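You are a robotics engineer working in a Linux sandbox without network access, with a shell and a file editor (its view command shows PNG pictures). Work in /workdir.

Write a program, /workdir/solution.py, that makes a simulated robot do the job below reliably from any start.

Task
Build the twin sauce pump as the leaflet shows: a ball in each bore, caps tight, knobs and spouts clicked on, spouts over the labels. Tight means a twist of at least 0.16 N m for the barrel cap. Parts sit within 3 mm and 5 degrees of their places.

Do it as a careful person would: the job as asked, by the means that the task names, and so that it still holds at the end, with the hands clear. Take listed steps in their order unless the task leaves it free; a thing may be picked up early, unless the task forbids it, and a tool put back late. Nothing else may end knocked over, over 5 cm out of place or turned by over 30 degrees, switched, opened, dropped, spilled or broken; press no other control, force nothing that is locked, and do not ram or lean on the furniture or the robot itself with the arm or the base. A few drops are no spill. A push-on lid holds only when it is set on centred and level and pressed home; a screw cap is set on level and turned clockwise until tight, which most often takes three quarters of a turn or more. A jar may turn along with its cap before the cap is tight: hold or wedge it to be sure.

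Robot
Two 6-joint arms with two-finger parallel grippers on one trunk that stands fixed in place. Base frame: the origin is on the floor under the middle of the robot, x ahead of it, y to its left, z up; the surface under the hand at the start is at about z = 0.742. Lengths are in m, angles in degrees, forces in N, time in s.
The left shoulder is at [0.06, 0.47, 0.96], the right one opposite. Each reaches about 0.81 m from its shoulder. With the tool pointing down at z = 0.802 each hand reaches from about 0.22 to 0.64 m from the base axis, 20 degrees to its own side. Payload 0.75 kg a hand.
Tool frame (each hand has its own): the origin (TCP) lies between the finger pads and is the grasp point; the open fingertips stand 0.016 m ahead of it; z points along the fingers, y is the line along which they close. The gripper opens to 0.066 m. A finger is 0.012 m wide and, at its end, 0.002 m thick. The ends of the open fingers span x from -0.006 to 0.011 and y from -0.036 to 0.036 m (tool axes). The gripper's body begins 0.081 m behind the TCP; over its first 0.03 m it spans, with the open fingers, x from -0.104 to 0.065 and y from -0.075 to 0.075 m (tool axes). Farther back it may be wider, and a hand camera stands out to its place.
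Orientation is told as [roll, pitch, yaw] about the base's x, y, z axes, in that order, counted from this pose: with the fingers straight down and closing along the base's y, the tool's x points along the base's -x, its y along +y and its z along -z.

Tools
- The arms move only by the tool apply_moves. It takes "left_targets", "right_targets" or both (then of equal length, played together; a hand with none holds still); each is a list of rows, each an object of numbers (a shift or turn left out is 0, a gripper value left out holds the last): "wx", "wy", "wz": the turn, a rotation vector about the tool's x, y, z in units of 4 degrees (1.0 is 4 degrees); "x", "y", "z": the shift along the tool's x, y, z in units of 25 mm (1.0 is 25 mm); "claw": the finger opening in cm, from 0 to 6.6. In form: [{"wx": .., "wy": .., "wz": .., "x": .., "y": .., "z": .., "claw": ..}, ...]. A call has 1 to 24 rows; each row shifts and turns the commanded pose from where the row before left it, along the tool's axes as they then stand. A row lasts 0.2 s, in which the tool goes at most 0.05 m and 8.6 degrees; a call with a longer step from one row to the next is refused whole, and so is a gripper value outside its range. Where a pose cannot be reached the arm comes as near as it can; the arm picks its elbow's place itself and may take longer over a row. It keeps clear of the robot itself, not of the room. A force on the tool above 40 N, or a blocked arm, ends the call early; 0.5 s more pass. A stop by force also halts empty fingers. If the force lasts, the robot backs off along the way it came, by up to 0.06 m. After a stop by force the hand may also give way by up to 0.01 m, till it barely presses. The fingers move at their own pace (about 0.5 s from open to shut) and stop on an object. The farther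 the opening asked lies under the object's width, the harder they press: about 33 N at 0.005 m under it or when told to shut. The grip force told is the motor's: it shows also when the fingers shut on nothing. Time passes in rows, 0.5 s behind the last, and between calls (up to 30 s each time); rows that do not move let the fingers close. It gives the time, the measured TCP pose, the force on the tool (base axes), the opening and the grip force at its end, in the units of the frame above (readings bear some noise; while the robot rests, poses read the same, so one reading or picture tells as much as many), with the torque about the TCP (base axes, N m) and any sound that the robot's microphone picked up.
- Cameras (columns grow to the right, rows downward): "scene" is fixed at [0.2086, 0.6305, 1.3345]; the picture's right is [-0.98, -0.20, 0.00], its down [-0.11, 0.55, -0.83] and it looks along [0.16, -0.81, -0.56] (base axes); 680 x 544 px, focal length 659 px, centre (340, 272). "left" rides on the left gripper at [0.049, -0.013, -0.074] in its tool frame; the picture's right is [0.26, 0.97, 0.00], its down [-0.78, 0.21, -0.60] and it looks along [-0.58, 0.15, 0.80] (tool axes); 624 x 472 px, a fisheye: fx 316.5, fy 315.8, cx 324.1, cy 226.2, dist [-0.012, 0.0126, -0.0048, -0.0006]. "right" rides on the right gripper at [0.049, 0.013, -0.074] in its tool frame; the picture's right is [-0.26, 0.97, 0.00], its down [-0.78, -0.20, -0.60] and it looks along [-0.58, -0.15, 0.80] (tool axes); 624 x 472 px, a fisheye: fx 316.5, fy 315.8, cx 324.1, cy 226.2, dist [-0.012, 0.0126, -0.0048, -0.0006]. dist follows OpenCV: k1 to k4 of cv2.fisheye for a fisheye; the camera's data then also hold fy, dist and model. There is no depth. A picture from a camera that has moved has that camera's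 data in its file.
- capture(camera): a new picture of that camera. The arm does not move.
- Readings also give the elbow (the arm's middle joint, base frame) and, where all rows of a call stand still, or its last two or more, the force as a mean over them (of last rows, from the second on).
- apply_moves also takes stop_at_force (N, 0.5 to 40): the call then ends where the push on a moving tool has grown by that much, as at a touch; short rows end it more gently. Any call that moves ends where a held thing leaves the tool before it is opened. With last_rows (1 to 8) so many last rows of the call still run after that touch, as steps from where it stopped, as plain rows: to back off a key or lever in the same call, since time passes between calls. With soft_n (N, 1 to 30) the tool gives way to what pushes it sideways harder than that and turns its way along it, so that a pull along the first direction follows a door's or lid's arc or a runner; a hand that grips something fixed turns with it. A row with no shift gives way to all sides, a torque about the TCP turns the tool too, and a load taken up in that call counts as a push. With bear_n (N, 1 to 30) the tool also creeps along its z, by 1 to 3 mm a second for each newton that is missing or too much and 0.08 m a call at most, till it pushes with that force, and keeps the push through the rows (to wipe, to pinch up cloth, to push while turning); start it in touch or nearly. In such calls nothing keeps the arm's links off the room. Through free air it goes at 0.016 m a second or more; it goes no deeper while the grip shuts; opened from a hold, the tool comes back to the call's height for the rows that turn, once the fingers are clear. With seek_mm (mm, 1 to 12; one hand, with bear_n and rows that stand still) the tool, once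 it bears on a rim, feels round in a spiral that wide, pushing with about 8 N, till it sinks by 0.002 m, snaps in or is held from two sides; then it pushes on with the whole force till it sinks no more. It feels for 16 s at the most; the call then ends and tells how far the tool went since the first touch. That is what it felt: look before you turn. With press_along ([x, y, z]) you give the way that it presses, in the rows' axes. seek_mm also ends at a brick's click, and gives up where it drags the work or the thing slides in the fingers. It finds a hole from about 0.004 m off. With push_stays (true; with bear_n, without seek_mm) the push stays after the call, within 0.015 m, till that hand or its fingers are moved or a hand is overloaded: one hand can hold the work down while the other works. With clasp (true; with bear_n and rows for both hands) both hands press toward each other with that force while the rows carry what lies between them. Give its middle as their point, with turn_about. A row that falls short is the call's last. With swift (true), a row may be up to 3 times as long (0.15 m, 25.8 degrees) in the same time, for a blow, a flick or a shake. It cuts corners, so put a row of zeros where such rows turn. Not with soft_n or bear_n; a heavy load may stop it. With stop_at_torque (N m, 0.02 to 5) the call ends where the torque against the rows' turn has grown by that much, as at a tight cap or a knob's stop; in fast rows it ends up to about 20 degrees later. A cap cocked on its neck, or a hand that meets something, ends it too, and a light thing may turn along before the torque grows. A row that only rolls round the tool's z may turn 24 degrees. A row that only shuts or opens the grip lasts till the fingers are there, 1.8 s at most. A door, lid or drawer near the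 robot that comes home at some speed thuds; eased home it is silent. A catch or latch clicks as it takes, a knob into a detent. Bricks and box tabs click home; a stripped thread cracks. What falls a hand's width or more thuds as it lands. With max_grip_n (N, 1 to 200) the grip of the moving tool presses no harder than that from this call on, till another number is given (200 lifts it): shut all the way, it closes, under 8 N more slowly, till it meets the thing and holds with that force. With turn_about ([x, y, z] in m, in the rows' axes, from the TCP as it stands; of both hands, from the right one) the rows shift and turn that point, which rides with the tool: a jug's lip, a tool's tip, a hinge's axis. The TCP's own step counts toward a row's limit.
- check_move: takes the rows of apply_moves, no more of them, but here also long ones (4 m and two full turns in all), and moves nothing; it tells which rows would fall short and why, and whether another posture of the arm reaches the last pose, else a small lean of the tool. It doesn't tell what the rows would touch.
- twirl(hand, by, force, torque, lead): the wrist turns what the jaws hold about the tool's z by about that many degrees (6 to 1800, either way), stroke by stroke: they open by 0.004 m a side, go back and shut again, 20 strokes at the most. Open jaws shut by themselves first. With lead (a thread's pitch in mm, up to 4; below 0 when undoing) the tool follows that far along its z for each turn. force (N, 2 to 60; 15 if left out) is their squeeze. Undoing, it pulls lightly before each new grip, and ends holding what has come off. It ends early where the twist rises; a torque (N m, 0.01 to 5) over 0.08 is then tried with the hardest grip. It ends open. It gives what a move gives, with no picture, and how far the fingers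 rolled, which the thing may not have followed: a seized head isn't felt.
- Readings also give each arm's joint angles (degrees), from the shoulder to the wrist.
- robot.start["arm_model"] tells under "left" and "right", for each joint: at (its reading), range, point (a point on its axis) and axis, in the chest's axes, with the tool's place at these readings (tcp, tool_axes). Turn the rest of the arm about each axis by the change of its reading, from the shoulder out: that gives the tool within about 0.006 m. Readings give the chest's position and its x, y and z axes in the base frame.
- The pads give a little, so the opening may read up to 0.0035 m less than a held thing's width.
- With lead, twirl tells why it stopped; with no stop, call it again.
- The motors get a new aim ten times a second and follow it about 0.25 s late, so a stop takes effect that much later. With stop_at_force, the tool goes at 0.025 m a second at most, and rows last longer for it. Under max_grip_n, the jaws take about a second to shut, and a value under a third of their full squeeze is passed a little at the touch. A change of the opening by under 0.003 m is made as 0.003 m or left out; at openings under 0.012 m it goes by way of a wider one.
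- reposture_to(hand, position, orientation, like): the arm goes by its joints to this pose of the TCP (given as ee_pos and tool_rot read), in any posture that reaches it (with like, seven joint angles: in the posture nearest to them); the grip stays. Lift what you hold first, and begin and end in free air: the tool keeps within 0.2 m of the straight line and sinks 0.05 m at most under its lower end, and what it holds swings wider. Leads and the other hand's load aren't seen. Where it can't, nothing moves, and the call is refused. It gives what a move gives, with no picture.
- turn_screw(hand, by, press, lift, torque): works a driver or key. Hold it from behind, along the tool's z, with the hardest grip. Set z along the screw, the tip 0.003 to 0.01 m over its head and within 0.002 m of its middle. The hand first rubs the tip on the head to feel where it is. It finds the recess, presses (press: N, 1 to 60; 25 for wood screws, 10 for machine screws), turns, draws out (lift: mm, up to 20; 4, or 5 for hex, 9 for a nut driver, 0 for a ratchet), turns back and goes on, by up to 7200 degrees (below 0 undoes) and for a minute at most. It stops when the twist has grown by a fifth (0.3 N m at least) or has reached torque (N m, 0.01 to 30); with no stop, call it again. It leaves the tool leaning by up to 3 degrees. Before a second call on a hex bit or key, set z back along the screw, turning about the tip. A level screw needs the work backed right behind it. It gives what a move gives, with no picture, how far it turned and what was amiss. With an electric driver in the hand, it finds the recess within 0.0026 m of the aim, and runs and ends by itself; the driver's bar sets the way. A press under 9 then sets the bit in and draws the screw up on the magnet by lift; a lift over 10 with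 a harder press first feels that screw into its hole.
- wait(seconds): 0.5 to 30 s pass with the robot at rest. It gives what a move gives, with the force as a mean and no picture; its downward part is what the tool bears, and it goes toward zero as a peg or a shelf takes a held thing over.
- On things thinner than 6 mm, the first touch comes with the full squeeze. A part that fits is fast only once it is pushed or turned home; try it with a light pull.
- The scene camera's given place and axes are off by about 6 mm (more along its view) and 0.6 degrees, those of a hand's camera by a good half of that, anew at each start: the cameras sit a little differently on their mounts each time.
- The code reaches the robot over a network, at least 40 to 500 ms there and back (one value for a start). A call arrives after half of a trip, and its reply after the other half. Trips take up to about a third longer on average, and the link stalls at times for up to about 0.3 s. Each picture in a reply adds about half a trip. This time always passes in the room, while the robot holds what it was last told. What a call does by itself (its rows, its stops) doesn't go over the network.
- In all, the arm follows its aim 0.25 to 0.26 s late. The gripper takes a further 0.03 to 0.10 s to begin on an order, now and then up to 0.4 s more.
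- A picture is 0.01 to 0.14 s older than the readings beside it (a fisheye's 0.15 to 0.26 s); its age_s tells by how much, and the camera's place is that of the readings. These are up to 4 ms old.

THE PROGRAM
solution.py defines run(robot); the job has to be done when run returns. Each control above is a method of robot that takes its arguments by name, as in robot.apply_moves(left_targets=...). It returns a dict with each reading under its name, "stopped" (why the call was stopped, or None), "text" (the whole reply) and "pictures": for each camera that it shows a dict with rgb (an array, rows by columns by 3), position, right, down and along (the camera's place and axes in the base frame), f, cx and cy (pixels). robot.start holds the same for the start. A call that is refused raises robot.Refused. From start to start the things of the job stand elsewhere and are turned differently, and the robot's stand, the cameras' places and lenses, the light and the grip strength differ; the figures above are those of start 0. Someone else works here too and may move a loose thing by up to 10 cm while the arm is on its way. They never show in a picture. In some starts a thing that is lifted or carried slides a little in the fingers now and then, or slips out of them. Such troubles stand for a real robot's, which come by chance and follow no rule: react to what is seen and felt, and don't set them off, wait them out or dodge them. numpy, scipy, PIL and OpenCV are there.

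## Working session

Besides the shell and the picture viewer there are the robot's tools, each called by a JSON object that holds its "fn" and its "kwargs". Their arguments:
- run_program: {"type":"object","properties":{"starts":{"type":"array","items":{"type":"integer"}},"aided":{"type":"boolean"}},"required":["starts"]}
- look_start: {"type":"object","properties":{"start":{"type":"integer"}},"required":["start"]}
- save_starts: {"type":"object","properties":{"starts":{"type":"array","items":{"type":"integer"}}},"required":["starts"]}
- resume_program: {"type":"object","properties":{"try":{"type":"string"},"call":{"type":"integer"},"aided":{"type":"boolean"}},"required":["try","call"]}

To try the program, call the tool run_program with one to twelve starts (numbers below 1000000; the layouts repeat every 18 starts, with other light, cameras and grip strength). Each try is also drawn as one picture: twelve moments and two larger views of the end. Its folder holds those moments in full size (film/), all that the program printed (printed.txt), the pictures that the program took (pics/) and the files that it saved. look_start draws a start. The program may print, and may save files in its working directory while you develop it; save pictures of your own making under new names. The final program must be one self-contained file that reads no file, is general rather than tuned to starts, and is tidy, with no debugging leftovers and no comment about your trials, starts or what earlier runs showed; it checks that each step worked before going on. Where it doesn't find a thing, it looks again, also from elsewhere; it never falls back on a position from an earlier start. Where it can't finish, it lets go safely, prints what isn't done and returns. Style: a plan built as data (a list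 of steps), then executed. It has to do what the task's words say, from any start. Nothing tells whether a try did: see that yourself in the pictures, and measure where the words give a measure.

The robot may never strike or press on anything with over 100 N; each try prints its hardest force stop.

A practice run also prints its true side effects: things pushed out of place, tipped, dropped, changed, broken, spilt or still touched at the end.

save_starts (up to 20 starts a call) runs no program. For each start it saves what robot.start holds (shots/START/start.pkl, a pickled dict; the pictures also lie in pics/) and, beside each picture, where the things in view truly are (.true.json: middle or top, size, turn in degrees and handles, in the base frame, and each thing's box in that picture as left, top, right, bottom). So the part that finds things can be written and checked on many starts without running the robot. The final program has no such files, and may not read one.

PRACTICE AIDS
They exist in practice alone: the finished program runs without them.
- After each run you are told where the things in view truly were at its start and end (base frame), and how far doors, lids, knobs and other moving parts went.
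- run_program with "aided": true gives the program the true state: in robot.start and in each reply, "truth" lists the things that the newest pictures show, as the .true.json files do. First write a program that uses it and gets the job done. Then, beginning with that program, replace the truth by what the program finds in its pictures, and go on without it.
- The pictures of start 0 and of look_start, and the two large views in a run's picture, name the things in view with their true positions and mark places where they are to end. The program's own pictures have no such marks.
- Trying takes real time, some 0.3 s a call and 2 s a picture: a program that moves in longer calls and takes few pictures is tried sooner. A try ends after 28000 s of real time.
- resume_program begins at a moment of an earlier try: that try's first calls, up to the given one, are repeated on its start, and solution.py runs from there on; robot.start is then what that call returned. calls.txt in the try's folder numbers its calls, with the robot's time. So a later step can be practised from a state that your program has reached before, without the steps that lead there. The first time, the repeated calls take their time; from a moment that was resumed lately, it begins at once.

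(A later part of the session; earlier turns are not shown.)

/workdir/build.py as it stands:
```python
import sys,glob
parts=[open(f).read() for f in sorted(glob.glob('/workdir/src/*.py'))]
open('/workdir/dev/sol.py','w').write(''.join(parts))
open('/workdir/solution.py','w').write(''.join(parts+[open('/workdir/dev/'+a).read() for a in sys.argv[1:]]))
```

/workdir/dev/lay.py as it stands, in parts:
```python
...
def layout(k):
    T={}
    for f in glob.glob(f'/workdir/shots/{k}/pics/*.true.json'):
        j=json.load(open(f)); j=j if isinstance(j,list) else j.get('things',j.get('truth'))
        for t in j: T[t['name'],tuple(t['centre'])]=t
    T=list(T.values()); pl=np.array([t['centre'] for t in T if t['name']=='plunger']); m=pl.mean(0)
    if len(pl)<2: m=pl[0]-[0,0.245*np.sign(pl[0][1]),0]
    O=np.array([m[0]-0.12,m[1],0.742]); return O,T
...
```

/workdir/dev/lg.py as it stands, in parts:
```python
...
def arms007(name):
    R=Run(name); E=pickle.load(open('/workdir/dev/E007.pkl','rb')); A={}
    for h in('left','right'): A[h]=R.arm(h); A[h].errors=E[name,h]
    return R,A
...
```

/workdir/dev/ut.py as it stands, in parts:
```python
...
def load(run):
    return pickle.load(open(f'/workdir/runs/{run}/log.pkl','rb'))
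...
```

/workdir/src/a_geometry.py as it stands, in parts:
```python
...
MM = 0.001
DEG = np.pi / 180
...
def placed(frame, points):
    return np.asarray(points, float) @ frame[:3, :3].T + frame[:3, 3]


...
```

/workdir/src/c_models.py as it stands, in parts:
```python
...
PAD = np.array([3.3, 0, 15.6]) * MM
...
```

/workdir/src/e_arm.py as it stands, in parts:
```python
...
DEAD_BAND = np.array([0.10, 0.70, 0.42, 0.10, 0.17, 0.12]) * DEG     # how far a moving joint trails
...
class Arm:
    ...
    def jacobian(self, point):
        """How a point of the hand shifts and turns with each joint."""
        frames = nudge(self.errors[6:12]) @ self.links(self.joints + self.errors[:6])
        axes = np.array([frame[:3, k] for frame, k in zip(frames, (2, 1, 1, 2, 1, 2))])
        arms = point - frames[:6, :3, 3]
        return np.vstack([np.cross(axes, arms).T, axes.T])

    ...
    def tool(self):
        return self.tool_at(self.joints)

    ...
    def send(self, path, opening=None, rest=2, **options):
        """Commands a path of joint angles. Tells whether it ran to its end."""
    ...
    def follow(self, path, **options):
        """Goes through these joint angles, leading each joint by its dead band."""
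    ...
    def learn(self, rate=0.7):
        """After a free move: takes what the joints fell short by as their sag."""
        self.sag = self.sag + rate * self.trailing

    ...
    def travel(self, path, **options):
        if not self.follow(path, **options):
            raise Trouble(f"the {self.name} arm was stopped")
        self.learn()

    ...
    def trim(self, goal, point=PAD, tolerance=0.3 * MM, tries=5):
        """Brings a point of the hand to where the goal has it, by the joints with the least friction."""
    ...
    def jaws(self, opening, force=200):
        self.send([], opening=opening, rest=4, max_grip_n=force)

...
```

```bash
cd /workdir && cat src/e_arm.py src/f_room.py
```

```text
# ---------------------------------------------------------------------------------------------
# The arms
# ---------------------------------------------------------------------------------------------

# Joints: waist, shoulder, elbow, forearm roll, wrist pitch, wrist roll.
DEAD_BAND = np.array([0.10, 0.70, 0.42, 0.10, 0.17, 0.12]) * DEG     # how far a moving joint trails
STIFFNESS = np.array([43, 265, 227, 10.4, 37, 10.4])                 # N m per radian
LOWEST_JOINTS = np.array([-150, -60, 22, -110, 15, -165]) * DEG
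HIGHEST_JOINTS = np.array([150, 76, 155, 110, 120, 165]) * DEG
LONGEST_REACH = 0.59                                                 # from the shoulder to the wrist
# How far the joint zeros, the arm's stand, the camera's mount and the fingers are likely off.
ERROR_SPREAD = np.r_[np.array([15, 0.3, 0.4, 4, 3, 5]) * DEG, spread_of((500, 500, 10), (0.5, 0.5, 0.01)),
                     spread_of(4, 0.4), np.array([1, 1, 0.5]) * MM]
NO_ERRORS = np.r_[np.zeros(8), -TABLE_HEIGHT, np.zeros(12)]


class Arm:
    """One arm. 'Read' poses are those of the motors; all others are true poses in the station frame."""

    def __init__(self, robot, name):
        self.robot, self.name = robot, name
        start = robot.start
        model = start["arm_model"][name]
        shoulder, elbow, wrist = (np.array(model["point"][k]) for k in (1, 3, 5))
        self.shoulder = shoulder + start["chest position"]
        self.lengths = [np.linalg.norm(a - b) for a, b in ((shoulder, elbow), (elbow, wrist), (wrist, model["tcp"]))]
        self.errors = NO_ERRORS.copy()
        self.sag = np.zeros(6)          # the middle of each joint's dead band, from its command
        self.sightings, self.fingers = [], None
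        self.note(start)
        self.aim = self.read
        picture = start["pictures"][name]
        axes = Rotation.from_matrix(np.stack([picture[k] for k in ("right", "down", "along")], 1)).as_matrix()
        self.nominal_mount = inverse(self.read) @ pose(picture["position"], axes)

    # Kinematics

    def links(self, joints):
        """The frames of the six joints and of the tool, by the motors."""
        frames, frame = [], pose(self.shoulder)
        for value, axis, length in zip(joints, (Z, Y, Y, Z, Y, Z), (0, *self.lengths[:2], 0, 0, self.lengths[2])):
            frame = frame @ spun(value * axis)
            frames.append(frame)
            frame = frame @ pose(length * Z)
        return frames + [frame]

    def solve(self, frame):
        """The joint angles of a read pose."""
        upper, fore, hand = self.lengths
        wrist = frame[:3, 3] - hand * frame[:3, 2] - self.shoulder
        waist = np.arctan2(wrist[1], wrist[0])
        elbow = np.arccos(np.clip((wrist @ wrist - upper ** 2 - fore ** 2) / (2 * upper * fore), -1, 1))
        shoulder = angle(Z, wrist) - np.arctan2(fore * np.sin(elbow), upper + fore * np.cos(elbow))
        rest = (turn(waist * Z) @ turn((shoulder + elbow) * Y)).T @ frame[:3, :3]
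        return np.array([waist, shoulder, elbow, np.arctan2(rest[1, 2], rest[0, 2]),
                         np.arccos(np.clip(rest[2, 2], -1, 1)), np.arctan2(rest[2, 1], -rest[2, 0])])

    def tool_at(self, joints, errors=None):
        errors = self.errors if errors is None else errors
        return nudge(errors[6:12]) @ self.links(joints + errors[:6])[-1] @ pose(errors[18:])

    def mount(self, errors=None):
        return nudge((self.errors if errors is None else errors)[12:18]) @ self.nominal_mount

    def joints_for(self, tool):
        return wrapped(self.solve(inverse(nudge(self.errors[6:12])) @ tool @ pose(-self.errors[18:])) - self.errors[:6])

    def slack(self, tool):
        """How far the joints stay from their limits at this pose; below 0 it is out of reach."""
        joints = self.joints_for(tool)
        return min((joints - LOWEST_JOINTS).min(), (HIGHEST_JOINTS - joints).min())

    def jacobian(self, point):
        """How a point of the hand shifts and turns with each joint."""
        frames = nudge(self.errors[6:12]) @ self.links(self.joints + self.errors[:6])
        axes = np.array([frame[:3, k] for frame, k in zip(frames, (2, 1, 1, 2, 1, 2))])
        arms = point - frames[:6, :3, 3]
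        return np.vstack([np.cross(axes, arms).T, axes.T])

    @property
    def tool(self):
        return self.tool_at(self.joints)

    @property
    def base(self):
        return placed(nudge(self.errors[6:12]), self.shoulder)

    def heading(self, place):
        """The direction from the shoulder to a place."""
        return np.arctan2(place[1] - self.base[1], place[0] - self.base[0])

    def calibrate(self):
        """Fits the arm's errors to its sightings of the pump and of its own fingers."""
        def whiten(fit, floor):
            return np.linalg.cholesky(np.linalg.inv(np.linalg.inv(fit.firmness) + np.diag(floor ** 2))).T

        weights = [whiten(fit, spread_of(0.25, 0.05)) for _, _, fit in self.sightings]
        finger_weight = whiten(self.fingers, spread_of(0.15, 0.1))

        def misfit(errors):
            rows = [(errors - NO_ERRORS) / ERROR_SPREAD, finger_weight @ between(self.fingers.pose, nudge(-errors[12:18]))]
            for (joints, camera, fit), weight in zip(self.sightings, weights):
                seen = camera @ inverse(self.tool_at(joints, errors) @ self.mount(errors))
                rows.append(weight @ between(fit.pose, seen))
            return np.concatenate(rows)

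        result = least_squares(misfit, self.errors, x_scale=ERROR_SPREAD / 10, loss="soft_l1")
        self.errors = result.x
        return np.linalg.norm(result.fun[len(NO_ERRORS) + 6:].reshape(-1, 6), axis=1)

    # Talking to the robot

    def note(self, reply):
        axes = Rotation.from_euler("xyz", reply[self.name + "_tool_rot"], degrees=True).as_matrix()
        self.read = pose(reply[self.name + "_ee_pos"], axes @ np.diag([-1, 1, -1]))
        self.joints = self.solve(self.read)
        self.opening = reply[self.name + "_grip_width"]
        self.reply = reply

    def send(self, path, opening=None, rest=2, **options):
        """Commands a path of joint angles. Tells whether it ran to its end."""
        rows, frame = [], self.aim
        for joints in path:
            goal = self.links(joints)[-1]
            step = between(frame, goal)
            count = int(max(np.linalg.norm(step[:3]) / 0.045, np.linalg.norm(step[3:]) / (8.2 * DEG))) + 1
            for left in range(count, 0, -1):
                step = between(frame, goal) / left
                rows.append(dict(zip(("x", "y", "z", "wx", "wy", "wz"), np.r_[step[:3] / 0.025, step[3:] / (4 * DEG)].tolist())))
                frame = frame @ nudge(step)
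        rows += [{"x": 0.0} for _ in range(rest)]
        if opening is not None:
            rows[0]["claw"] = float(np.clip(opening, 0, WIDEST) * 100)
        for first in range(0, len(rows), 24):
            reply = self.robot.apply_moves(**{self.name + "_targets": rows[first:first + 24]}, **options)
            self.note(reply)
            if reply["stopped"] or "out of reach" in reply["text"]:
                self.aim, self.sag = self.read, np.zeros(6)
                return False
        self.aim = frame
        return True

    def look(self):
        picture = self.robot.capture(camera=self.name)["pictures"][self.name]
        return View(picture, self.tool, self.mount(), self.opening, self.joints)

    # Moving

    @property
    def lag(self):
        """How far each joint is from its command."""
        return self.solve(self.aim) - self.sag - self.joints

    def follow(self, path, **options):
        """Goes through these joint angles, leading each joint by its dead band."""
        before, lead, commands = self.joints, np.clip(self.lag, -DEAD_BAND, DEAD_BAND), []
        moved = np.zeros(6)
        for joints in path:
            change = joints - before
            moving = np.abs(change) > 0.015 * DEG
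            lead = np.where(moving, np.sign(change) * DEAD_BAND, lead)
            if not commands:
                commands.append(before + self.sag + lead)
            commands.append(joints + self.sag + lead)
            moved = np.where(change * moved < 0, 0, moved) + change
            before = joints
        start = self.joints
        done = self.send(commands, **options)
        self.trailing = (self.lag - lead) * (np.abs(self.joints - start) + np.abs(moved) > 0.1 * DEG)
        return done

    def learn(self, rate=0.7):
        """After a free move: takes what the joints fell short by as their sag."""
        self.sag = self.sag + rate * self.trailing

    def swing(self, start, end):
        """Joint angles, one set a row, that lead from one set to another with the wrist on a straight line."""
        wrists = [self.links(joints)[4][:3, 3] for joints in (start, end)]
        count = int(max(np.linalg.norm(wrists[1] - wrists[0]) / 0.03, np.abs(end - start).max() / (6 * DEG))) + 1
        path = []
        for share in np.linspace(0, 1, count + 1)[1:]:
            wrist = wrists[0] + share * (wrists[1] - wrists[0])
            path.append(np.r_[self.solve(pose(wrist + self.lengths[2] * Z))[:3], (start + share * (end - start))[3:]])
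        return path

    def lifted(self, joints, level):
        """The joint angles with the wrist raised to a level, and drawn in as far as that needs."""
        tool = self.tool_at(joints)
        wrist = tool[:3, 3] - self.lengths[2] * tool[:3, 2] - self.base
        height = max(wrist[2], level - self.base[2])
        scale = min(1, np.sqrt(max(LONGEST_REACH ** 2 - height ** 2, 0.01)) / np.hypot(*wrist[:2]))
        shifted = pose(np.r_[wrist[:2] * scale, height] - wrist) @ tool
        return np.clip(self.joints_for(shifted), LOWEST_JOINTS, HIGHEST_JOINTS)

    def facing(self, target, distance, heading, lean, roll=0.0):
        """The tool pose from which the camera sees a target just beyond the fingertips."""
        eye = self.mount()[:3, 3]
        sight = unit(np.array([0, 0, 0.1]) - eye)
        tool = pointing(target, heading, lean, roll)
        return tool @ pose(-eye - distance * sight)

    def line(self, goal, pace):
        """Joint angles, one set a row, that lead straight to a pose."""
        start = self.tool
        step = between(start, goal)
        count = int(max(np.linalg.norm(step[:3]) / pace, np.linalg.norm(step[3:]) / (5 * DEG))) + 1
        return [self.joints_for(start @ nudge(step * k / count)) for k in range(1, count + 1)]

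    def travel(self, path, **options):
        if not self.follow(path, **options):
            raise Trouble(f"the {self.name} arm was stopped")
        self.learn()

    def glide(self, goal, pace=15 * MM, **options):
        self.travel(self.line(goal, pace), **options)

    def trim(self, goal, point=PAD, tolerance=0.3 * MM, tries=5):
        """Brings a point of the hand to where the goal has it, by the joints with the least friction."""
        for _ in range(tries):
            here = placed(self.tool, point)
            miss = placed(goal, point) - here
            if np.linalg.norm(miss * [1, 1, 0.3]) < tolerance:
                return
            twist = Rotation.from_matrix(goal[:3, :3] @ self.tool[:3, :3].T).as_rotvec()
            free = [0, 1, 2, 3, 4, 5] if np.linalg.norm(miss) > 2.5 * MM or abs(miss[2]) > tolerance / 0.35 else [0, 3, 4, 5]
            weights = np.r_[1, 1, 0.3, [0.02] * 3]
            change = np.zeros(6)
            change[free] = np.linalg.lstsq(self.jacobian(here)[:, free] * weights[:, None], np.r_[miss, twist] * weights, rcond=None)[0]
            self.travel([self.joints + change])

    def jaws(self, opening, force=200):
        self.send([], opening=opening, rest=4, max_grip_n=force)

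    def press(self, point, force, rows=4, rest=2):
        """Pushes on what the hand touches at a point with this force (N, in the station's axes)."""
        torques = self.jacobian(point)[:3].T @ force
        start = self.solve(self.aim)
        end = self.joints + self.sag + torques / STIFFNESS + DEAD_BAND * np.tanh(torques / STIFFNESS / DEAD_BAND * 2)
        return self.send([start + (end - start) * k / rows for k in range(1, rows + 1)], rest=rest)


# ---------------------------------------------------------------------------------------------
# Keeping clear of things
# ---------------------------------------------------------------------------------------------

def box_skin(x0, x1, y0, y1, z0, z1):
    """Points on the faces of a box that is given in mm."""
    ticks = [np.linspace(a, b, int((b - a) / 15) + 2) for a, b in ((x0, x1), (y0, y1), (z0, z1))]
    points = np.stack(np.meshgrid(*ticks), -1).reshape(-1, 3)
    return points[((points == [x0, y0, z0]) | (points == [x1, y1, z1])).any(1)] * MM


def finger_skin():
    tip, shank = np.array(FINGER_TIP), np.array(FINGER_SHANK)
    levels = [tip + share * (shank - tip) for share in np.linspace(0, 1, 9)] + [np.array(FINGER_ROOT[:4])]
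    return np.vstack(levels + [(level[::2] + level[1::2]) / 2 for level in levels])


HAND_SKIN = np.vstack([box_skin(-35, 35, -75, 75, -111, -81), box_skin(-104, -35, -27, 27, -130, -81),
                       box_skin(30, 65, -30, 30, -111, -68), box_skin(-40, 40, -45, 45, -230, -111)])
FINGER_SKIN = finger_skin()
LEAFLET_FOOT, LEAFLET_LEAN, LEAFLET_HALF_WIDTH, LEAFLET_TOP = 0.185, 25 * DEG, 0.21, 0.26


class Room:
    """What the hands must keep clear of: the table, the leaflet, posts and blocks."""

    def __init__(self, posts=(), blocks=()):
        self.posts = np.array(posts).reshape(-1, 4)         # x, y, radius, top
        self.blocks = np.array(blocks).reshape(-1, 5)       # x, y, half length, half width, top

    def gap(self, points):
        """The smallest distance of these points from anything that stands on the table."""
        x, y, z = points.T[:, :, None]
        posts, blocks = self.posts.T, self.blocks.T
        sideways = np.hstack([np.hypot(x - posts[0], y - posts[1]) - posts[2],
                              np.maximum(np.abs(x - blocks[0]) - blocks[2], np.abs(y - blocks[1]) - blocks[3])])
        things = np.maximum(sideways, z - np.r_[posts[3], blocks[4]]).min(initial=1)
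        before = (LEAFLET_FOOT - x) * np.cos(LEAFLET_LEAN) + z * np.sin(LEAFLET_LEAN)
        leaflet = np.max([before, np.abs(y) - LEAFLET_HALF_WIDTH, z - LEAFLET_TOP], axis=0).min()
        return min(things, leaflet)

    def clearance(self, tool, opening):
        """The room left round the hand; its body counts as a little larger than it is."""
        body = placed(tool, HAND_SKIN)
        fingers = placed(tool, np.vstack([finger(FINGER_SKIN, opening, side) for side in (-1, 1)]))
        return min(min(self.gap(body), body[:, 2].min()) - 4 * MM, self.gap(fingers))

    def route(self, arm, goal, load=None):
        """A path of joint angles to the goal; the load is given as points in the tool frame."""
        def room_at(tool):
            carried = placed(tool, PAD[None] if load is None else load)
            return min(self.clearance(tool, arm.opening), self.gap(carried), carried[:, 2].min())

        start, end = arm.joints, arm.joints_for(goal)
        wanted = min(15 * MM, room_at(arm.tool) - 2 * MM, room_at(goal) - 2 * MM)
        best = (-np.inf, None)
        for level in (0, *np.arange(0.28, 0.56, 0.04)):
            stops = [start, arm.lifted(start, level), arm.lifted(end, level), end] if level else [start, end]
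            path = [joints for a, b in zip(stops, stops[1:]) if np.abs(a - b).max() > 1e-3 for joints in arm.swing(a, b)]
            checked = path + [(a + b) / 2 for a, b in zip(path, path[1:])]
            least = min((room_at(arm.tool_at(joints)) for joints in checked), default=1)
            if least >= wanted:
                return path or [end]
            best = max(best, (least, path), key=lambda pair: pair[0])
        if best[0] < min(wanted, 2 * MM):
            raise Trouble(f"the {arm.name} arm has no free way")
        return best[1]
```

```bash
cd /workdir && cat dev/hook.py dev/x1.py dev/lg.py dev/lay.py dev/ut.py
```

```text
# ======================= dev only =======================
import pickle, time
np.set_printoptions(precision=2, suppress=True, linewidth=200)
LOG=dict(calls=[],looks=[],notes=[])
class Rec:
    def __init__(s,r):
        s.r=r; s.start=r.start; s.Refused=r.Refused; LOG['start']=r.start; s.shots=0
    def __getattr__(s,n):
        f=getattr(s.r,n)
        def g(**kw):
            out=f(**kw)
            d={k:v for k,v in out.items() if k!='pictures'}
            if n=='capture':
                s.shots+=1; d['cam']={k:v for k,v in out['pictures'][kw['camera']].items() if k!='rgb'}; d['shot']=s.shots
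            LOG['calls'].append((n,kw,d)); return out
        return g
TAG=['']
_look=Arm.look
def _logged(self):
    v=_look(self)
    LOG['looks'].append(dict(tag=TAG[0],hand=self.name,call=len(LOG['calls']),shot=self.robot.shots,joints=self.joints.copy(),tool=v.tool.copy(),mount=self.mount(),opening=self.opening,cam=LOG['calls'][-1][2]['cam']))
    v.shot=self.robot.shots
    return v
Arm.look=_logged
def note(*a,**k): LOG['notes'].append((len(LOG['calls']),a,k))
def save(): pickle.dump(LOG,open('log.pkl','wb'))

def bare_room():
    posts=[(BARREL_X*MM,s*SIDE_Y*MM,0.018,BARREL_TOP*MM) for s in(-1,1)]+[(OUTLET_X*MM,s*SIDE_Y*MM,0.016,OUTLET_TOP*MM) for s in(-1,1)]
    posts+=[(0.12,s*0.245,0.018,0.135) for s in(-1,1)]
    return Room(posts,[(0,0,0.055,0.09,0.006),(0.12,0.195,0.02,0.07,0.012),(0.12,-0.195,0.02,0.07,0.012),(0,-0.6,0.4,0.26,0.08)])
def direct(arm,goal): arm.travel(arm.swing(arm.joints,arm.joints_for(goal)),rest=3)
def park(arm):
    side=1 if arm.name=='left' else -1
    return pointing(arm.base*[1,1,0]+[0.21,-side*0.05,0.28],0)
def sight(arm,view,guess,spread=spread_of(8,2)):
    view.locate(arm.tool_at(view.joints),arm.mount())
    fit=fit_shape(PUMP,guess,[view],spread,(10,8,6,4,3,2,2))
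    if fit.match>0.55 and fit.count>120:
        arm.sightings.append((view.joints,view.camera,fit)); res=arm.calibrate(); return fit,res
    return fit,None
def startup(arm,room):
    side=1 if arm.name=='left' else -1
    views=[]; TAG[0]='lookout'
    for x,y,hd,lean in ((0.30,0.13,-10,10),(0.36,0.10,-35,18)):
        direct(arm,pointing([x,side*y,0.27],side*hd*DEG,lean*DEG)); views.append(arm.look())
    arm.fingers=fit_fingers([arm.robot.start['pictures'][arm.name]]+[v.picture for v in views],arm.nominal_mount)
    arm.errors[9:]=between(arm.fingers.pose,pose())
    found=[]
    for v in views:
        v.locate(v.tool,arm.mount()); found.append((*find_labels(v,np.array([0.4,0,0.005]),0.22,np.arange(-14,15,2)*DEG),v))
    m,g,v=max(found,key=lambda f:f[0])
    fit,res=sight(arm,v,g,spread_of(20,6))
    print(arm.name,'fingers %.2f labels %.2f pump %.2f'%(arm.fingers.match,m,fit.match),fit.count)
    if res is None: raise Trouble('no pump')
    TAG[0]='cal'; out=[]
    centre=np.array([0,0,0.03])
    for hd,lean,roll,dist in ((0,20,0,.28),(25,25,0,.26),(55,30,0,.26),(30,20,-60,.24),(0,15,-80,.24),(0,45,0,.30),(-35,30,0,.24),(-10,20,70,.24),(0,5,0,.22)):
        for more in range(0,40,5):
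            goal=arm.facing(centre,dist,arm.heading(centre)+side*hd*DEG,(lean+more)*DEG,side*roll*DEG)
            if arm.slack(goal)>2*DEG and room.clearance(goal,WIDEST)>0.03: break
        else: out.append('skip'); continue
        arm.travel(room.route(arm,goal),rest=3); v=arm.look(); views.append(v)
        g=pose()
        if len(arm.sightings)<4:
            m,g=find_labels(v,np.array([-0.047,0,0.005]),0.05,np.arange(-8,9,2)*DEG)
            if m<0.3: g=pose()
        fit,res=sight(arm,v,g,spread_of(12,4))
        out.append('%.2f/%.1f'%(fit.match,np.linalg.norm(fit.pose[:3,3])/MM))
    TAG[0]='survey'
    for x,y in ((-0.14,0.08),(-0.14,0.24),(0.02,0.26),(0.17,0.25),(0.17,0.08)):
        target=np.array([x,side*y,0])
        for more in range(0,45,5):
            goal=arm.facing(target,0.33,-side*10*DEG,more*DEG)
            if arm.slack(goal)>2*DEG and room.clearance(goal,WIDEST)>0.03: break
        else: out.append('skip'); continue
        arm.travel(room.route(arm,goal),rest=3); v=arm.look(); views.append(v)
        fit,res=sight(arm,v,pose())
        out.append('%.2f/%.1f'%(fit.match,np.linalg.norm(fit.pose[:3,3])/MM))
    print(*out); print(arm.calibrate(),arm.errors/np.r_[[DEG]*6,[MM]*6,[DEG]*3]); note('errors',arm.name,arm.errors.copy())
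    return views
def run(robot):
    robot=Rec(robot)
    try: work(robot)
    finally: save()
def work(robot):
    arms={h:Arm(robot,h) for h in('left','right')}; room=bare_room()
    direct(arms['right'],park(arms['right']))
    T=robot.start.get('truth')
    for h in('left','right'):
        arm=arms[h]; startup(arm,room); side=1 if h=='left' else -1
        if T:
            pl=np.array([t['centre'] for t in T if t['name']=='plunger']); m=pl.mean(0)
            if len(pl)<2: m=pl[0]-[0,0.245*np.sign(pl[0][1]),0]
            O=np.array([m[0]-0.12,m[1],0.742]); done=set(); errs=[]
            for t in T:
                c=np.array(t['centre'])-O
                if side*c[1]<0.0 or t['name'] in done: continue
                n=0; TAG[0]=t['name']
                hi=0.06 if t['name']=='plunger' else 0
                for hd,lean,roll in ((0,0,0),(0,0,90),(0,0,-90),(0,30,0),(50,25,0),(0,30,140)):
                    goal=arm.facing(c,0.135+hi,arm.heading(c)+hd*DEG,lean*DEG,roll*DEG)
                    if arm.slack(goal)<2*DEG or room.clearance(goal,WIDEST)<0.012 or placed(goal,PAD)[2]<0.045: continue
                    arm.travel(room.route(arm,goal),rest=3); e0=(placed(arm.tool,PAD)-placed(goal,PAD))/MM; k=len(LOG['calls'])
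                    arm.trim(goal); e1=(placed(arm.tool,PAD)-placed(goal,PAD))/MM
                    errs.append(np.r_[e0,e1,len(LOG['calls'])-k]); arm.look(); LOG['looks'][-1]['truth']=(t,c); n+=1
                if n>=3: done.add(t['name'])
            errs=np.array(errs); print('move rms',np.sqrt((errs**2).mean(0)),'max',np.abs(errs).max(0),len(errs)); note('errs',errs)
        arm.travel(room.route(arm,park(arm)))
from sol import *
import pickle,glob,ut,time
np.set_printoptions(precision=2,suppress=True,linewidth=220)
class FR: pass
class Run:
    def __init__(s,name):
        s.dir=glob.glob(f'/workdir/runs/{name}*')[0]; s.L=pickle.load(open(s.dir+'/log.pkl','rb'))
        s.files=sorted([f for f in glob.glob(s.dir+'/pics/*.png')],key=lambda f:int(f.split('/')[-1].split('_')[0]))
        s.files=s.files[len(s.files)-sum(c[0]=='capture' for c in s.L['calls']):]
        s.looks=s.L['looks']; s.calls=s.L['calls']; s.notes=s.L['notes']
    def arm(s,h):
        r=FR(); r.start=s.L.get('start0',s.L['start']); a=Arm(r,h)
        for n,x,k in s.notes:
            if x[0]=='errors' and x[1]==h: a.errors=x[2]
        return a
    def pic(s,l): return {**l['cam'],'rgb':cv2.imread(s.files[l['shot']-1])[:,:,::-1].copy()}
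    def view(s,l,arm=None):
        if arm is None: return View(s.pic(l),l['tool'],l['mount'],l['opening'],l['joints'])
        return View(s.pic(l),arm.tool_at(l['joints']),arm.mount(),l['opening'],l['joints'])
def bgr(v,g=0.75): return np.ascontiguousarray((255*(v.rgb[:,:,::-1]/255.)**g).astype(np.uint8))
def crop(v,centre,half,out=400,shapes=(),g=0.75):
    c=v.project(centre); s=out/2/(half*316/np.linalg.norm(centre-v.eye))
    M=np.array([[s,0,out/2-s*c[0]],[0,s,out/2-s*c[1]]]); im=cv2.warpAffine(bgr(v,g),M,(out,out),flags=cv2.INTER_CUBIC)
    for sh,fr in shapes:
        p,_=sh.outline(placed(inverse(fr),v.eye)); px=v.project(placed(fr,p)); ok=v.shows(px)
        for q,o in zip(px*s+M[:,2],ok): cv2.circle(im,(int(round(q[0]*4)),int(round(q[1]*4))),4,(0,255,0) if o else (255,128,0),-1,cv2.LINE_AA,2)
    return im
def rows_to(frame,rows):
    out=[]
    for r in rows:
        frame=frame@nudge(np.array([r.get(k,0)*0.025 for k in 'xyz']+[r.get(k,0)*4*DEG for k in('wx','wy','wz')])); out.append(frame)
    return out
def trace(R,h):
    a=R.arm(h); aim=a.aim; out=[]
    for i,(n,kw,d) in enumerate(R.calls):
        if h+'_targets' in kw:
            fr=rows_to(aim,kw[h+'_targets']); aim=fr[-1]; a.note(d)
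            out.append((i,a.solve(aim),a.joints.copy(),d,len(fr)))
            if d['stopped']: aim=a.read
    return out
def arms007(name):
    R=Run(name); E=pickle.load(open('/workdir/dev/E007.pkl','rb')); A={}
    for h in('left','right'): A[h]=R.arm(h); A[h].errors=E[name,h]
    return R,A
def groups(name,tag):
    R,A=arms007(name); G={}
    for l in R.looks:
        if l['tag']==tag: G.setdefault(tuple(l['truth'][1]),(l['truth'][0],[]))[1].append(R.view(l,A[l['hand']]))
    return [(np.array(c),t,vs) for c,(t,vs) in G.items()]
def mosaic(vs,z=0,xr=(-0.3,0.32),yr=(-0.42,0.42),res=0.001,grid=0.05):
    xs=np.arange(xr[1],xr[0],-res); ys=np.arange(yr[1],yr[0],-res); P=np.stack(np.meshgrid(xs,ys,[z],indexing='ij'),-1)[:,:,0]
    best=np.zeros(P.shape[:2]); im=np.zeros(P.shape,np.uint8)
    for v in vs:
        px=v.project(P); d=np.linalg.norm(P-v.eye,axis=2); q=v.shows(px)*(v.eye[2]/d)**3/d
        c=cv2.remap(bgr(v),px[...,0].astype(np.float32),px[...,1].astype(np.float32),cv2.INTER_CUBIC); im[q>best]=c[q>best]; best=np.maximum(best,q)
    for x in np.arange(np.ceil(xr[0]/grid)*grid,xr[1],grid):
        for y in np.arange(np.ceil(yr[0]/grid)*grid,yr[1],grid): cv2.drawMarker(im,(int(round((yr[1]-y)/res)),int(round((xr[1]-x)/res))),(0,255,0),0,5)
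        cv2.putText(im,'%d'%round(x*1000),(0,int((xr[1]-x)/res)),0,0.4,(0,255,0),1)
    for y in np.arange(np.ceil(yr[0]/grid)*grid,yr[1],grid): cv2.putText(im,'%d'%round(y*1000),(int((yr[1]-y)/res)-12,im.shape[0]-4),0,0.4,(0,255,0),1)
    return im
import json,glob,numpy as np,pickle
def layout(k):
    T={}
    for f in glob.glob(f'/workdir/shots/{k}/pics/*.true.json'):
        j=json.load(open(f)); j=j if isinstance(j,list) else j.get('things',j.get('truth'))
        for t in j: T[t['name'],tuple(t['centre'])]=t
    T=list(T.values()); pl=np.array([t['centre'] for t in T if t['name']=='plunger']); m=pl.mean(0)
    if len(pl)<2: m=pl[0]-[0,0.245*np.sign(pl[0][1]),0]
    O=np.array([m[0]-0.12,m[1],0.742]); return O,T
if __name__=='__main__':
    for k in range(18):
        O,T=layout(k); P=np.array([t['centre'] for t in T])-O
        d=np.linalg.norm(P[:,None,:2]-P[None,:,:2],axis=2)+np.eye(len(P)); r=np.array([max(t['size'][:2])/2 if t['name']!='spout' else 0.025 for t in T]); g=d-r-r[:,None]
        print(k,len(T),O[:2].round(2),'gap %d'%(g.min()*1000),' '.join('%s(%d,%d%s)'%(t['name'].split()[-1],p[0]*1000,p[1]*1000,' t%d'%t['tilt'] if t['tilt'] not in(0,129) else '') for t,p in zip(T,P) if t['name']!='plunger' and (p[0]>0.15 or p[0]<-0.175 or abs(p[1])>0.28 or t['tilt'] not in (0,129))))
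import pickle,numpy as np,cv2
def load(run):
    return pickle.load(open(f'/workdir/runs/{run}/log.pkl','rb'))
def caps(L,tag=None):
    return [e for e in L['log'] if e['kind']=='cap' and (tag is None or e['tag']==tag)]
def img(e): return e['pictures'][e['hand']]['rgb'][:,:,::-1].copy()
def sheet(ims,cols,path,scale=1,flip=False,labels=None):
    out=[]
    for i,im in enumerate(ims):
        im=np.ascontiguousarray(im[::-1,::-1] if flip else im)
        if scale!=1: im=cv2.resize(im,None,fx=scale,fy=scale,interpolation=cv2.INTER_CUBIC if scale>1 else cv2.INTER_AREA)
        im=im.copy(); cv2.putText(im,str(i if labels is None else labels[i]),(5,18),0,0.55,(0,255,0),2); out.append(im)
    H=max(o.shape[0] for o in out); W=max(o.shape[1] for o in out)
    out=[cv2.copyMakeBorder(o,0,H-o.shape[0],0,W-o.shape[1],cv2.BORDER_CONSTANT) for o in out]
    while len(out)%cols: out.append(out[0]*0)
    cv2.imwrite(path,np.vstack([np.hstack(out[i:i+cols]) for i in range(0,len(out),cols)]))
from scipy.spatial.transform import Rotation as Rot
class Cam:
    def __init__(s,pic,p=None,R=None):
        s.pic=pic; s.p=np.array(pic['position'],float) if p is None else p
        if R is None:
            R=np.stack([pic['right'],pic['down'],pic['along']],1); u,_,vt=np.linalg.svd(R); R=u@vt
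        s.R=R; s.f=np.array([pic['f'],pic.get('fy',pic['f'])]); s.c=np.array([pic['cx'],pic['cy']]); s.k=pic.get('dist')
    def moved(s,x):
        return Cam(s.pic,s.p+x[:3],Rot.from_rotvec(x[3:6]).as_matrix()@s.R)
    def proj(s,P):
        q=(np.asarray(P,float)-s.p)@s.R
        if s.k is None: return q[...,:2]/q[...,2:]*s.f+s.c
        r=np.hypot(q[...,0],q[...,1])+1e-12; t=np.arctan2(r,q[...,2]); t2=t*t;k=s.k
        td=t*(1+t2*(k[0]+t2*(k[1]+t2*(k[2]+t2*k[3]))))
        return q[...,:2]*(td/r)[...,None]*s.f+s.c
    def ray(s,uv):
        m=(np.asarray(uv,float)-s.c)/s.f
        if s.k is None: q=np.concatenate([m,np.ones_like(m[...,:1])],-1)
        else:
            td=np.linalg.norm(m,axis=-1)+1e-12; t=td.copy();k=s.k
            for _ in range(6):
                t2=t*t; t=td/(1+t2*(k[0]+t2*(k[1]+t2*(k[2]+t2*k[3]))))
            q=np.concatenate([m*(np.sin(t)/td)[...,None],np.cos(t)[...,None]],-1)
        d=q@s.R.T; return d/np.linalg.norm(d,axis=-1,keepdims=True)
    def onz(s,uv,z):
        d=s.ray(uv); return s.p+d*((z-s.p[2])/d[...,2])[...,None]
def top(cam,z,xr,yr,res=0.001):
    xs=np.arange(xr[1],xr[0],-res); ys=np.arange(yr[1],yr[0],-res)
    X,Y=np.meshgrid(xs,ys,indexing='ij'); uv=cam.proj(np.stack([X,Y,X*0+z],-1)).astype(np.float32)
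    return cv2.remap(cam.pic['rgb'][:,:,::-1].copy(),uv[...,0],uv[...,1],cv2.INTER_CUBIC)
def cam(e): return Cam(e['pictures'][e['hand']])
def grid(im,xr,yr,res,step):
    for x in np.arange(np.ceil(xr[0]/step)*step,xr[1],step):
        r=int(round((xr[1]-x)/res)); cv2.line(im,(0,r),(8,r),(0,255,0),1); cv2.putText(im,'%.2f'%x,(10,r+4),0,0.35,(0,255,0),1)
    for y in np.arange(np.ceil(yr[0]/step)*step,yr[1],step):
        c=int(round((yr[1]-y)/res)); cv2.line(im,(c,im.shape[0]-8),(c,im.shape[0]),(0,255,0),1); cv2.putText(im,'%.2f'%y,(c-14,im.shape[0]-10),0,0.35,(0,255,0),1)
    return im
R0=np.diag([-1.,1,-1])
def RR(rpy): return Rot.from_euler('xyz',rpy,degrees=True).as_matrix()@R0
def rotv(v): return Rot.from_rotvec(v).as_matrix()
class Kin:
    def __init__(s,st,h):
        m=st['arm_model'][h]; k=[0,1,3,4,5,6]; c=np.array(st['chest position'])
        s.q0=np.radians(m['at'])[k]; s.pt=np.array(m['point'])[k]+c; s.ax=np.array(m['axis'])[k]; s.ax/=np.linalg.norm(s.ax,axis=1)[:,None]
        s.p0=np.array(m['tcp'])+c; u,_,vt=np.linalg.svd(np.array(m['tool_axes']).T); s.R0=u@vt
    def fk(s,q,full=False):
        R=np.eye(3); t=np.zeros(3); A=[];P=[]
        for i in range(6):
            A.append(R@s.ax[i]); P.append(R@s.pt[i]+t)
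            Ri=rotv(s.ax[i]*(q[i]-s.q0[i])); t=t+R@(s.pt[i]-Ri@s.pt[i]); R=R@Ri
        p=R@s.p0+t; R=R@s.R0
        if not full: return p,R
        A=np.array(A);P=np.array(P); return p,R,np.vstack([np.cross(A,p-P).T,A.T]),A,P
    def ik(s,p,R,q):
        q=q.copy()
        for _ in range(20):
            p1,R1,J,_,_=s.fk(q,True); e=np.r_[p-p1,Rot.from_matrix(R@R1.T).as_rotvec()]
            q+=np.linalg.solve(J,e)
            if np.abs(e).max()<1e-8: break
        return q
def qread(e,h): return np.radians(e[h+'_joint angles'])[[0,1,3,4,5,6]]
def pose(e,h): return np.array(e[h+'_ee_pos']),RR(e[h+'_tool_rot'])
def sideview(c,base,rr,zr,res=0.0001,axis=np.array([0,0,1.]),tick=0.005):
    d=c.p-base; d=d-axis*(d@axis); d/=np.linalg.norm(d); u=np.cross(axis,d)
    Z,U=np.meshgrid(np.arange(zr[1],zr[0],-res),np.arange(-rr,rr,res),indexing='ij')
    uv=c.proj(base+U[...,None]*u+Z[...,None]*axis).astype(np.float32)
    im=cv2.remap(c.pic['rgb'][:,:,::-1].copy(),uv[...,0],uv[...,1],cv2.INTER_CUBIC)
    for z in np.arange(np.ceil(zr[0]/tick)*tick,zr[1],tick):
        for x in np.arange(-np.floor(rr/tick)*tick,rr,tick):
            cv2.circle(im,(int(round((x+rr)/res)),int(round((zr[1]-z)/res))),1,(0,255,0),-1)
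        cv2.putText(im,'%d'%round(z*1000),(0,int((zr[1]-z)/res)+4),0,0.35,(0,255,0),1)
    return im
```

View /workdir/start0/pics/000_scene.png

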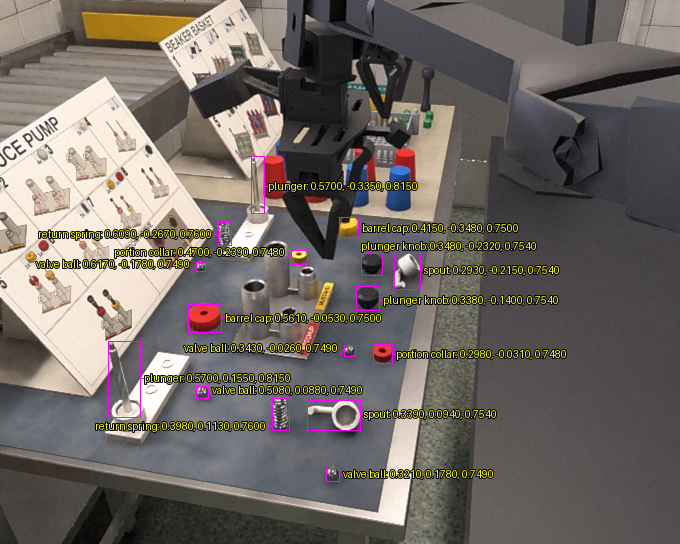

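```bash
cd /workdir && ls tmp | head -80; ls runs/007_start0 runs/007_start0/pics | head -30; cat start0/pics/000_scene.true.json 2>/dev/null | head -50; python3 - <<'E'
import sys; sys.path.insert(0,'dev')
from lay import *
O,T=layout(0)
for t in T: print(t)
E
```

```text
a.png
b.png
sheet_left_0.png
sheet_left_1.png
sheet_right_0.png
sheet_right_1.png
sheet_scene_0.png
sheet_scene_1.png
runs/007_start0:
calls.txt
film
film.png
log.pkl
pics
printed.txt
solution.py

runs/007_start0/pics:
000_left.json
000_left.png
000_right.json
000_right.png
000_scene.json
000_scene.png
004_left.json
004_left.png
006_left.json
006_left.png
009_left.json
009_left.png
011_left.json
011_left.png
014_left.json
014_left.png
016_left.json
016_left.png
019_left.json
019_left.png
{'name': 'valve ball', 'centre': [0.321, 0.178, 0.749], 'size': [0.015, 0.015, 0.015], 'yaw': -19.0, 'tilt': 0, 'foot_top_z': [0.742, 0.757], 'box': [346, 65, 359, 78]}
{'name': 'valve ball', 'centre': [0.617, -0.178, 0.749], 'size': [0.015, 0.015, 0.015], 'yaw': 89.0, 'tilt': 0, 'foot_top_z': [0.742, 0.757]}
{'name': 'plunger', 'centre': [0.57, 0.155, 0.815], 'size': [0.025, 0.025, 0.122], 'yaw': 90.0, 'tilt': 0, 'foot_top_z': [0.754, 0.876], 'box': [278, 239, 296, 302]}
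{'name': 'return spring', 'centre': [0.398, 0.113, 0.76], 'size': [0.018, 0.018, 0.036], 'yaw': 58.0, 'tilt': 0, 'foot_top_z': [0.742, 0.778], 'box': [271, 111, 291, 134]}
{'name': 'portion collar', 'centre': [0.298, -0.031, 0.748], 'size': [0.025, 0.024, 0.012], 'yaw': 19.0, 'tilt': 0, 'foot_top_z': [0.742, 0.754], 'box': [166, 8, 196, 35]}
{'name': 'valve ball', 'centre': [0.508, 0.088, 0.749], 'size': [0.015, 0.015, 0.015], 'yaw': 154.0, 'tilt': 0, 'foot_top_z': [0.742, 0.757], 'box': [243, 186, 255, 197]}
{'name': 'valve ball', 'centre': [0.343, -0.026, 0.749], 'size': [0.015, 0.015, 0.015], 'yaw': 22.0, 'tilt': 0, 'foot_top_z': [0.742, 0.757], 'box': [171, 51, 186, 65]}
{'name': 'plunger', 'centre': [0.57, -0.335, 0.815], 'size': [0.025, 0.025, 0.122], 'yaw': 90.0, 'tilt': 0, 'foot_top_z': [0.754, 0.876]}
{'name': 'return spring', 'centre': [0.609, -0.267, 0.76], 'size': [0.018, 0.018, 0.036], 'yaw': 130.0, 'tilt': 0, 'foot_top_z': [0.742, 0.778]}
{'name': 'portion collar', 'centre': [0.47, -0.239, 0.748], 'size': [0.025, 0.024, 0.012], 'yaw': 120.0, 'tilt': 0, 'foot_top_z': [0.742, 0.754], 'box': [46, 123, 65, 145]}
{'name': 'barrel cap', 'centre': [0.561, -0.053, 0.75], 'size': [0.046, 0.046, 0.017], 'yaw': 80.0, 'tilt': 0, 'foot_top_z': [0.742, 0.759]}
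{'name': 'plunger knob', 'centre': [0.338, -0.14, 0.754], 'size': [0.034, 0.034, 0.025], 'yaw': -64.0, 'tilt': 0, 'foot_top_z': [0.742, 0.767], 'box': [80, 31, 117, 70]}
{'name': 'spout', 'centre': [0.339, 0.094, 0.754], 'size': [0.032, 0.062, 0.043], 'yaw': -85.0, 'tilt': 129, 'foot_top_z': [0.726, 0.783], 'box': [262, 42, 302, 97]}
{'name': 'barrel cap', 'centre': [0.415, -0.348, 0.75], 'size': [0.046, 0.046, 0.017], 'yaw': -5.0, 'tilt': 0, 'foot_top_z': [0.742, 0.759], 'box': [-6, 77, 28, 121]}
{'name': 'plunger knob', 'centre': [0.348, -0.232, 0.754], 'size': [0.034, 0.034, 0.025], 'yaw': 13.0, 'tilt': 0, 'foot_top_z': [0.742, 0.767], 'box': [34, 38, 68, 77]}
{'name': 'spout', 'centre': [0.293, -0.215, 0.754], 'size': [0.032, 0.062, 0.043], 'yaw': 5.0, 'tilt': 129, 'foot_top_z': [0.726, 0.783], 'box': [26, -15, 94, 50]}
```

```bash
cd /workdir && head -8 runs/007_start0/calls.txt | cut -c1-200; head -5 runs/009_start0/calls.txt | cut -c1-200; cat dev/x2.py; python3 - <<'E'
import sys; sys.path.insert(0,'dev')
import pickle
L=pickle.load(open('runs/007_start0/log.pkl','rb'))
print(L['start'].keys()); 
for c in L['calls'][2:4]: print(c[0],{k:(v if k not in('truth',) else len(v)) for k,v in c[2].items()})
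print(L['start']['arm_model']['left']['range'])
E
```

```text
1 3.4 s apply_moves
2 5.5 s apply_moves
3 5.6 s capture
4 8.3 s apply_moves
5 8.4 s capture
6 12.2 s apply_moves
7 12.3 s capture
8 15.3 s apply_moves
1 3.2 s apply_moves
2 4.0 s apply_moves
3 4.9 s apply_moves
4 6.1 s apply_moves
5 7.3 s apply_moves

def run(robot):
    robot=Rec(robot)
    try: work(robot)
    finally: save()
def work(robot):
    arm=Arm(robot,'left')
    for n,goal in enumerate((pointing([0.45,0.15,0.2],-40*DEG,10*DEG,20*DEG),pointing([0.3,0.25,0.15],10*DEG,25*DEG,-60*DEG))):
        arm.send(arm.swing(arm.joints,arm.joints_for(goal)),rest=1)
        for _ in range(2): arm.send([],rest=1); note('settle',n)
        q=arm.solve(arm.aim); w=np.eye(6)[5]*2.5*DEG
        for j in range(6):
            st=[0.1,0.3,0.2,0.2,0.15,0.2][j]*DEG
            for k in list(range(1,8))+list(range(6,-8,-1))+list(range(-6,1)):
                g=q+np.eye(6)[j]*k*st
                arm.send([g+w,g],rest=1); note('stair',n,j,k)
dict_keys(['stopped', 'text', 'time_s', 'left_ee_pos', 'left_tool_rot', 'left_ft_force', 'left_wrist_torque', 'left_grip_width', 'left_grasp_force', 'left_joint angles', 'left_elbow', 'right_ee_pos', 'right_tool_rot', 'right_ft_force', 'right_wrist_torque', 'right_grip_width', 'right_grasp_force', 'right_joint angles', 'right_elbow', 'chest position', 'chest axes', 'truth', 'pictures', 'arm_model'])
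capture {'stopped': None, 'text': 'taken', 'taken': '', 'truth': 16, 'cam': {'position': array([0.2358, 0.1275, 1.0758]), 'right': array([-0.0816,  0.9959, -0.0385]), 'down': array([0.6891, 0.0842, 0.7198]), 'along': array([ 0.7201,  0.0322, -0.6932]), 'f': 316.5, 'cx': 324.1, 'cy': 226.2, 'fy': 315.8, 'dist': array([-0.012 ,  0.0126, -0.0048, -0.0006]), 'model': 'fisheye', 'age_s': 0.24}, 'shot': 1}
apply_moves {'stopped': None, 'text': "time_s: 8.3\nleft_ee_pos: [0.3606, 0.1006, 1.0106]\nleft_tool_rot: [0.2, -18.1, -35.0]\nleft_ft_force: [-5.6, 6.8, -1.5]\nleft_mean force: [-6.22, 7.74, -1.96]\nleft_wrist_torque: [0.26, 0.08, 0.0]\nleft_grip_width: 0.066\nleft_grasp_force: 0.1\nleft_joint angles: [53.3, 11.9, 0.0, 85.9, -6.4, 65.2, 20.1]\nleft_elbow: [0.132, 0.3739, 1.2409]\nright_ee_pos: [0.2686, -0.4212, 1.0222]\nright_tool_rot: [0.6, -0.4, 0.3]\nright_ft_force: [4.9, 2.1, 2.2]\nright_mean force: [4.68, 1.75, 2.05]\nright_wrist_torque: [-0.05, 0.13, -0.02]\nright_grip_width: 0.066\nright_grasp_force: 0.0\nright_joint angles: [12.7, -27.6, 0.0, 123.6, 0.5, 83.4, 12.3]\nright_elbow: [-0.024, -0.4889, 1.254]\nleft joints allow a turn about the tool's z of: [190.0, -150.0]\nchest position: [0.0001, -0.0, 0.9598]\nchest axes: [[1.0, 0.0, 0.0], [0.0, 1.0, 0.0], [0.0, 0.0, 1.0]]", 'time_s': 8.3, 'left_ee_pos': [0.3606, 0.1006, 1.0106], 'left_tool_rot': [0.2, -18.1, -35.0], 'left_ft_force': [-5.6, 6.8, -1.5], 'left_mean force': [-6.22, 7.74, -1.96], 'left_wrist_torque': [0.26, 0.08, 0.0], 'left_grip_width': 0.066, 'left_grasp_force': 0.1, 'left_joint angles': [53.3, 11.9, 0.0, 85.9, -6.4, 65.2, 20.1], 'left_elbow': [0.132, 0.3739, 1.2409], 'right_ee_pos': [0.2686, -0.4212, 1.0222], 'right_tool_rot': [0.6, -0.4, 0.3], 'right_ft_force': [4.9, 2.1, 2.2], 'right_mean force': [4.68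, 1.75, 2.05], 'right_wrist_torque': [-0.05, 0.13, -0.02], 'right_grip_width': 0.066, 'right_grasp_force': 0.0, 'right_joint angles': [12.7, -27.6, 0.0, 123.6, 0.5, 83.4, 12.3], 'right_elbow': [-0.024, -0.4889, 1.254], "left joints allow a turn about the tool's z of": [190.0, -150.0], 'chest position': [0.0001, -0.0, 0.9598], 'chest axes': [[1.0, 0.0, 0.0], [0.0, 1.0, 0.0], [0.0, 0.0, 1.0]], 'truth': 16}
[[-175.0, 175.0], [-104.0, 70.0], [0.0, 0.0], [2.0, 178.0], [-175.0, 175.0], [-105.0, 126.0], [-175.0, 175.0]]
```

```bash
cd /workdir && python3 - <<'E'
import re
p='src/e_arm.py'; s=open(p).read()
s=s.replace('''DEAD_BAND = np.array([0.10, 0.70, 0.42, 0.10, 0.17, 0.12]) * DEG     # how far a moving joint trails
''','''DEAD_BAND = np.array([0.08, 0.70, 0.42, 0.06, 0.08, 0.08]) * DEG     # how far a moving joint trails
JOG = np.array([0, 0, 0, 0, 0, 1.6]) * DEG                           # makes the motors take up a small step
''')
a=s.index('    def follow(self'); b=s.index('    def learn(')
s=s[:a]+'''    def follow(self, path, **options):
        """Goes through these joint angles, leading each joint by its dead band."""
        before, lead, commands = self.joints, np.clip(self.lag, -DEAD_BAND, DEAD_BAND), []
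        for joints in path:
            change = joints - before
            lead = np.where(np.abs(change) > 0.015 * DEG, np.sign(change) * DEAD_BAND, lead)
            if not commands:
                commands.append(before + self.sag + lead)
            commands.append(joints + self.sag + lead)
            before = joints
        lead[5] = -DEAD_BAND[5]
        last, start = before + self.sag + lead, self.joints
        done = self.send(commands + [last + JOG, last], **options)
        self.trailing = (self.lag - lead) * (np.abs(self.joints - start) > 0.1 * DEG)
        return done

'''+s[b:]
a=s.index('    def trim(self'); b=s.index('    def jaws(')
s=s[:a]+'''    def trim(self, goal, point=PAD, tolerance=0.4 * MM, tries=4):
        """Brings a point of the hand to where the goal has it, by the joints with the least friction."""
        for _ in range(tries):
            here = placed(self.tool, point)
            miss = placed(goal, point) - here
            if np.hypot(*miss[:2]) < tolerance and abs(miss[2]) < 3 * tolerance:
                return
            twist = Rotation.from_matrix(goal[:3, :3] @ self.tool[:3, :3].T).as_rotvec()
            coarse = np.hypot(*miss[:2]) > 3 * MM or abs(miss[2]) > 3 * tolerance
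            free = [0, 1, 2, 3, 4, 5] if coarse else [0, 3, 4, 5]
            weights = np.r_[1, 1, 1 if coarse else 0.1, [0.02] * 3]
            change = np.zeros(6)
            change[free] = np.linalg.lstsq(self.jacobian(here)[:, free] * weights[:, None], np.r_[miss, twist] * weights, rcond=None)[0]
            self.travel([self.joints + change], rest=1)

'''+s[b:]
open(p,'w').write(s)
E
python3 build.py && cd dev && python3 - <<'E'
from lg import *
R,A=arms007('007_start0')
a=A['left']; print(a.joints/DEG, R.L['start']['left_joint angles'], a.lengths, a.shoulder)
for n in('007_start0','007_start5','007_start9'):
    R,A=arms007(n)
    for h in A: print(A[h].errors/np.r_[[DEG]*6,[MM]*3,[DEG]*3,[MM]*3,[DEG]*3,[MM]*3], A[h].base)
E
```

```text
[-51.32  24.37  64.72  -0.09  91.75 -51.12] [51.3, 13.2, 0.0, 76.0, 0.1, 91.7, 51.1] [np.float64(0.30579309998755694), np.float64(0.3000435635037019), np.float64(0.19972213197339947)] [0.06 0.47 0.96]
[  -0.37    0.05    0.26    0.66    0.2    -0.21 -444.12   90.49 -742.06   -0.03   -0.14    0.     -2.06   -1.59   -0.39   -0.03    0.09   -0.09    0.15   -0.24    0.05] [-0.39  0.56  0.22]
[  -0.48   -0.04   -0.23    1.34   -1.05    4.2  -455.22   88.89 -743.77   -0.07    0.04   -0.      3.91   -3.7    -7.23   -0.08   -0.04    0.28    0.16    0.18   -0.47] [-0.39 -0.38  0.22]
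[   1.66    0.07   -0.46   -5.23    3.34    0.66 -493.57  -67.16 -737.23   -0.73    0.19    0.     -3.38    2.88    4.24    0.1     0.38    0.01   -1.65   -0.29   -0.31] [-0.43  0.42  0.22]
[   1.17    0.27    0.03   -3.83   -0.3     0.13 -494.86  -65.02 -746.02   -0.49   -0.37   -0.     -1.27   -1.57   -2.92   -0.06    0.11    0.15    0.27    0.45   -0.07] [-0.44 -0.53  0.22]
[  -0.27   -0.07    0.36    0.69   -1.54    3.05 -401.57 -110.1  -742.22    0.03   -0.1     0.      2.02    1.79   -2.07    0.04   -0.     -0.33   -0.17    0.02   -0.12] [-0.34  0.36  0.22]
[  -0.05   -0.31   -0.1     0.38    0.99    1.29 -405.22 -109.58 -740.66    0.08    0.53   -0.      2.01   -2.46   -7.72   -0.08    0.07    0.02   -0.25    0.42   -0.45] [-0.34 -0.58  0.22]
```

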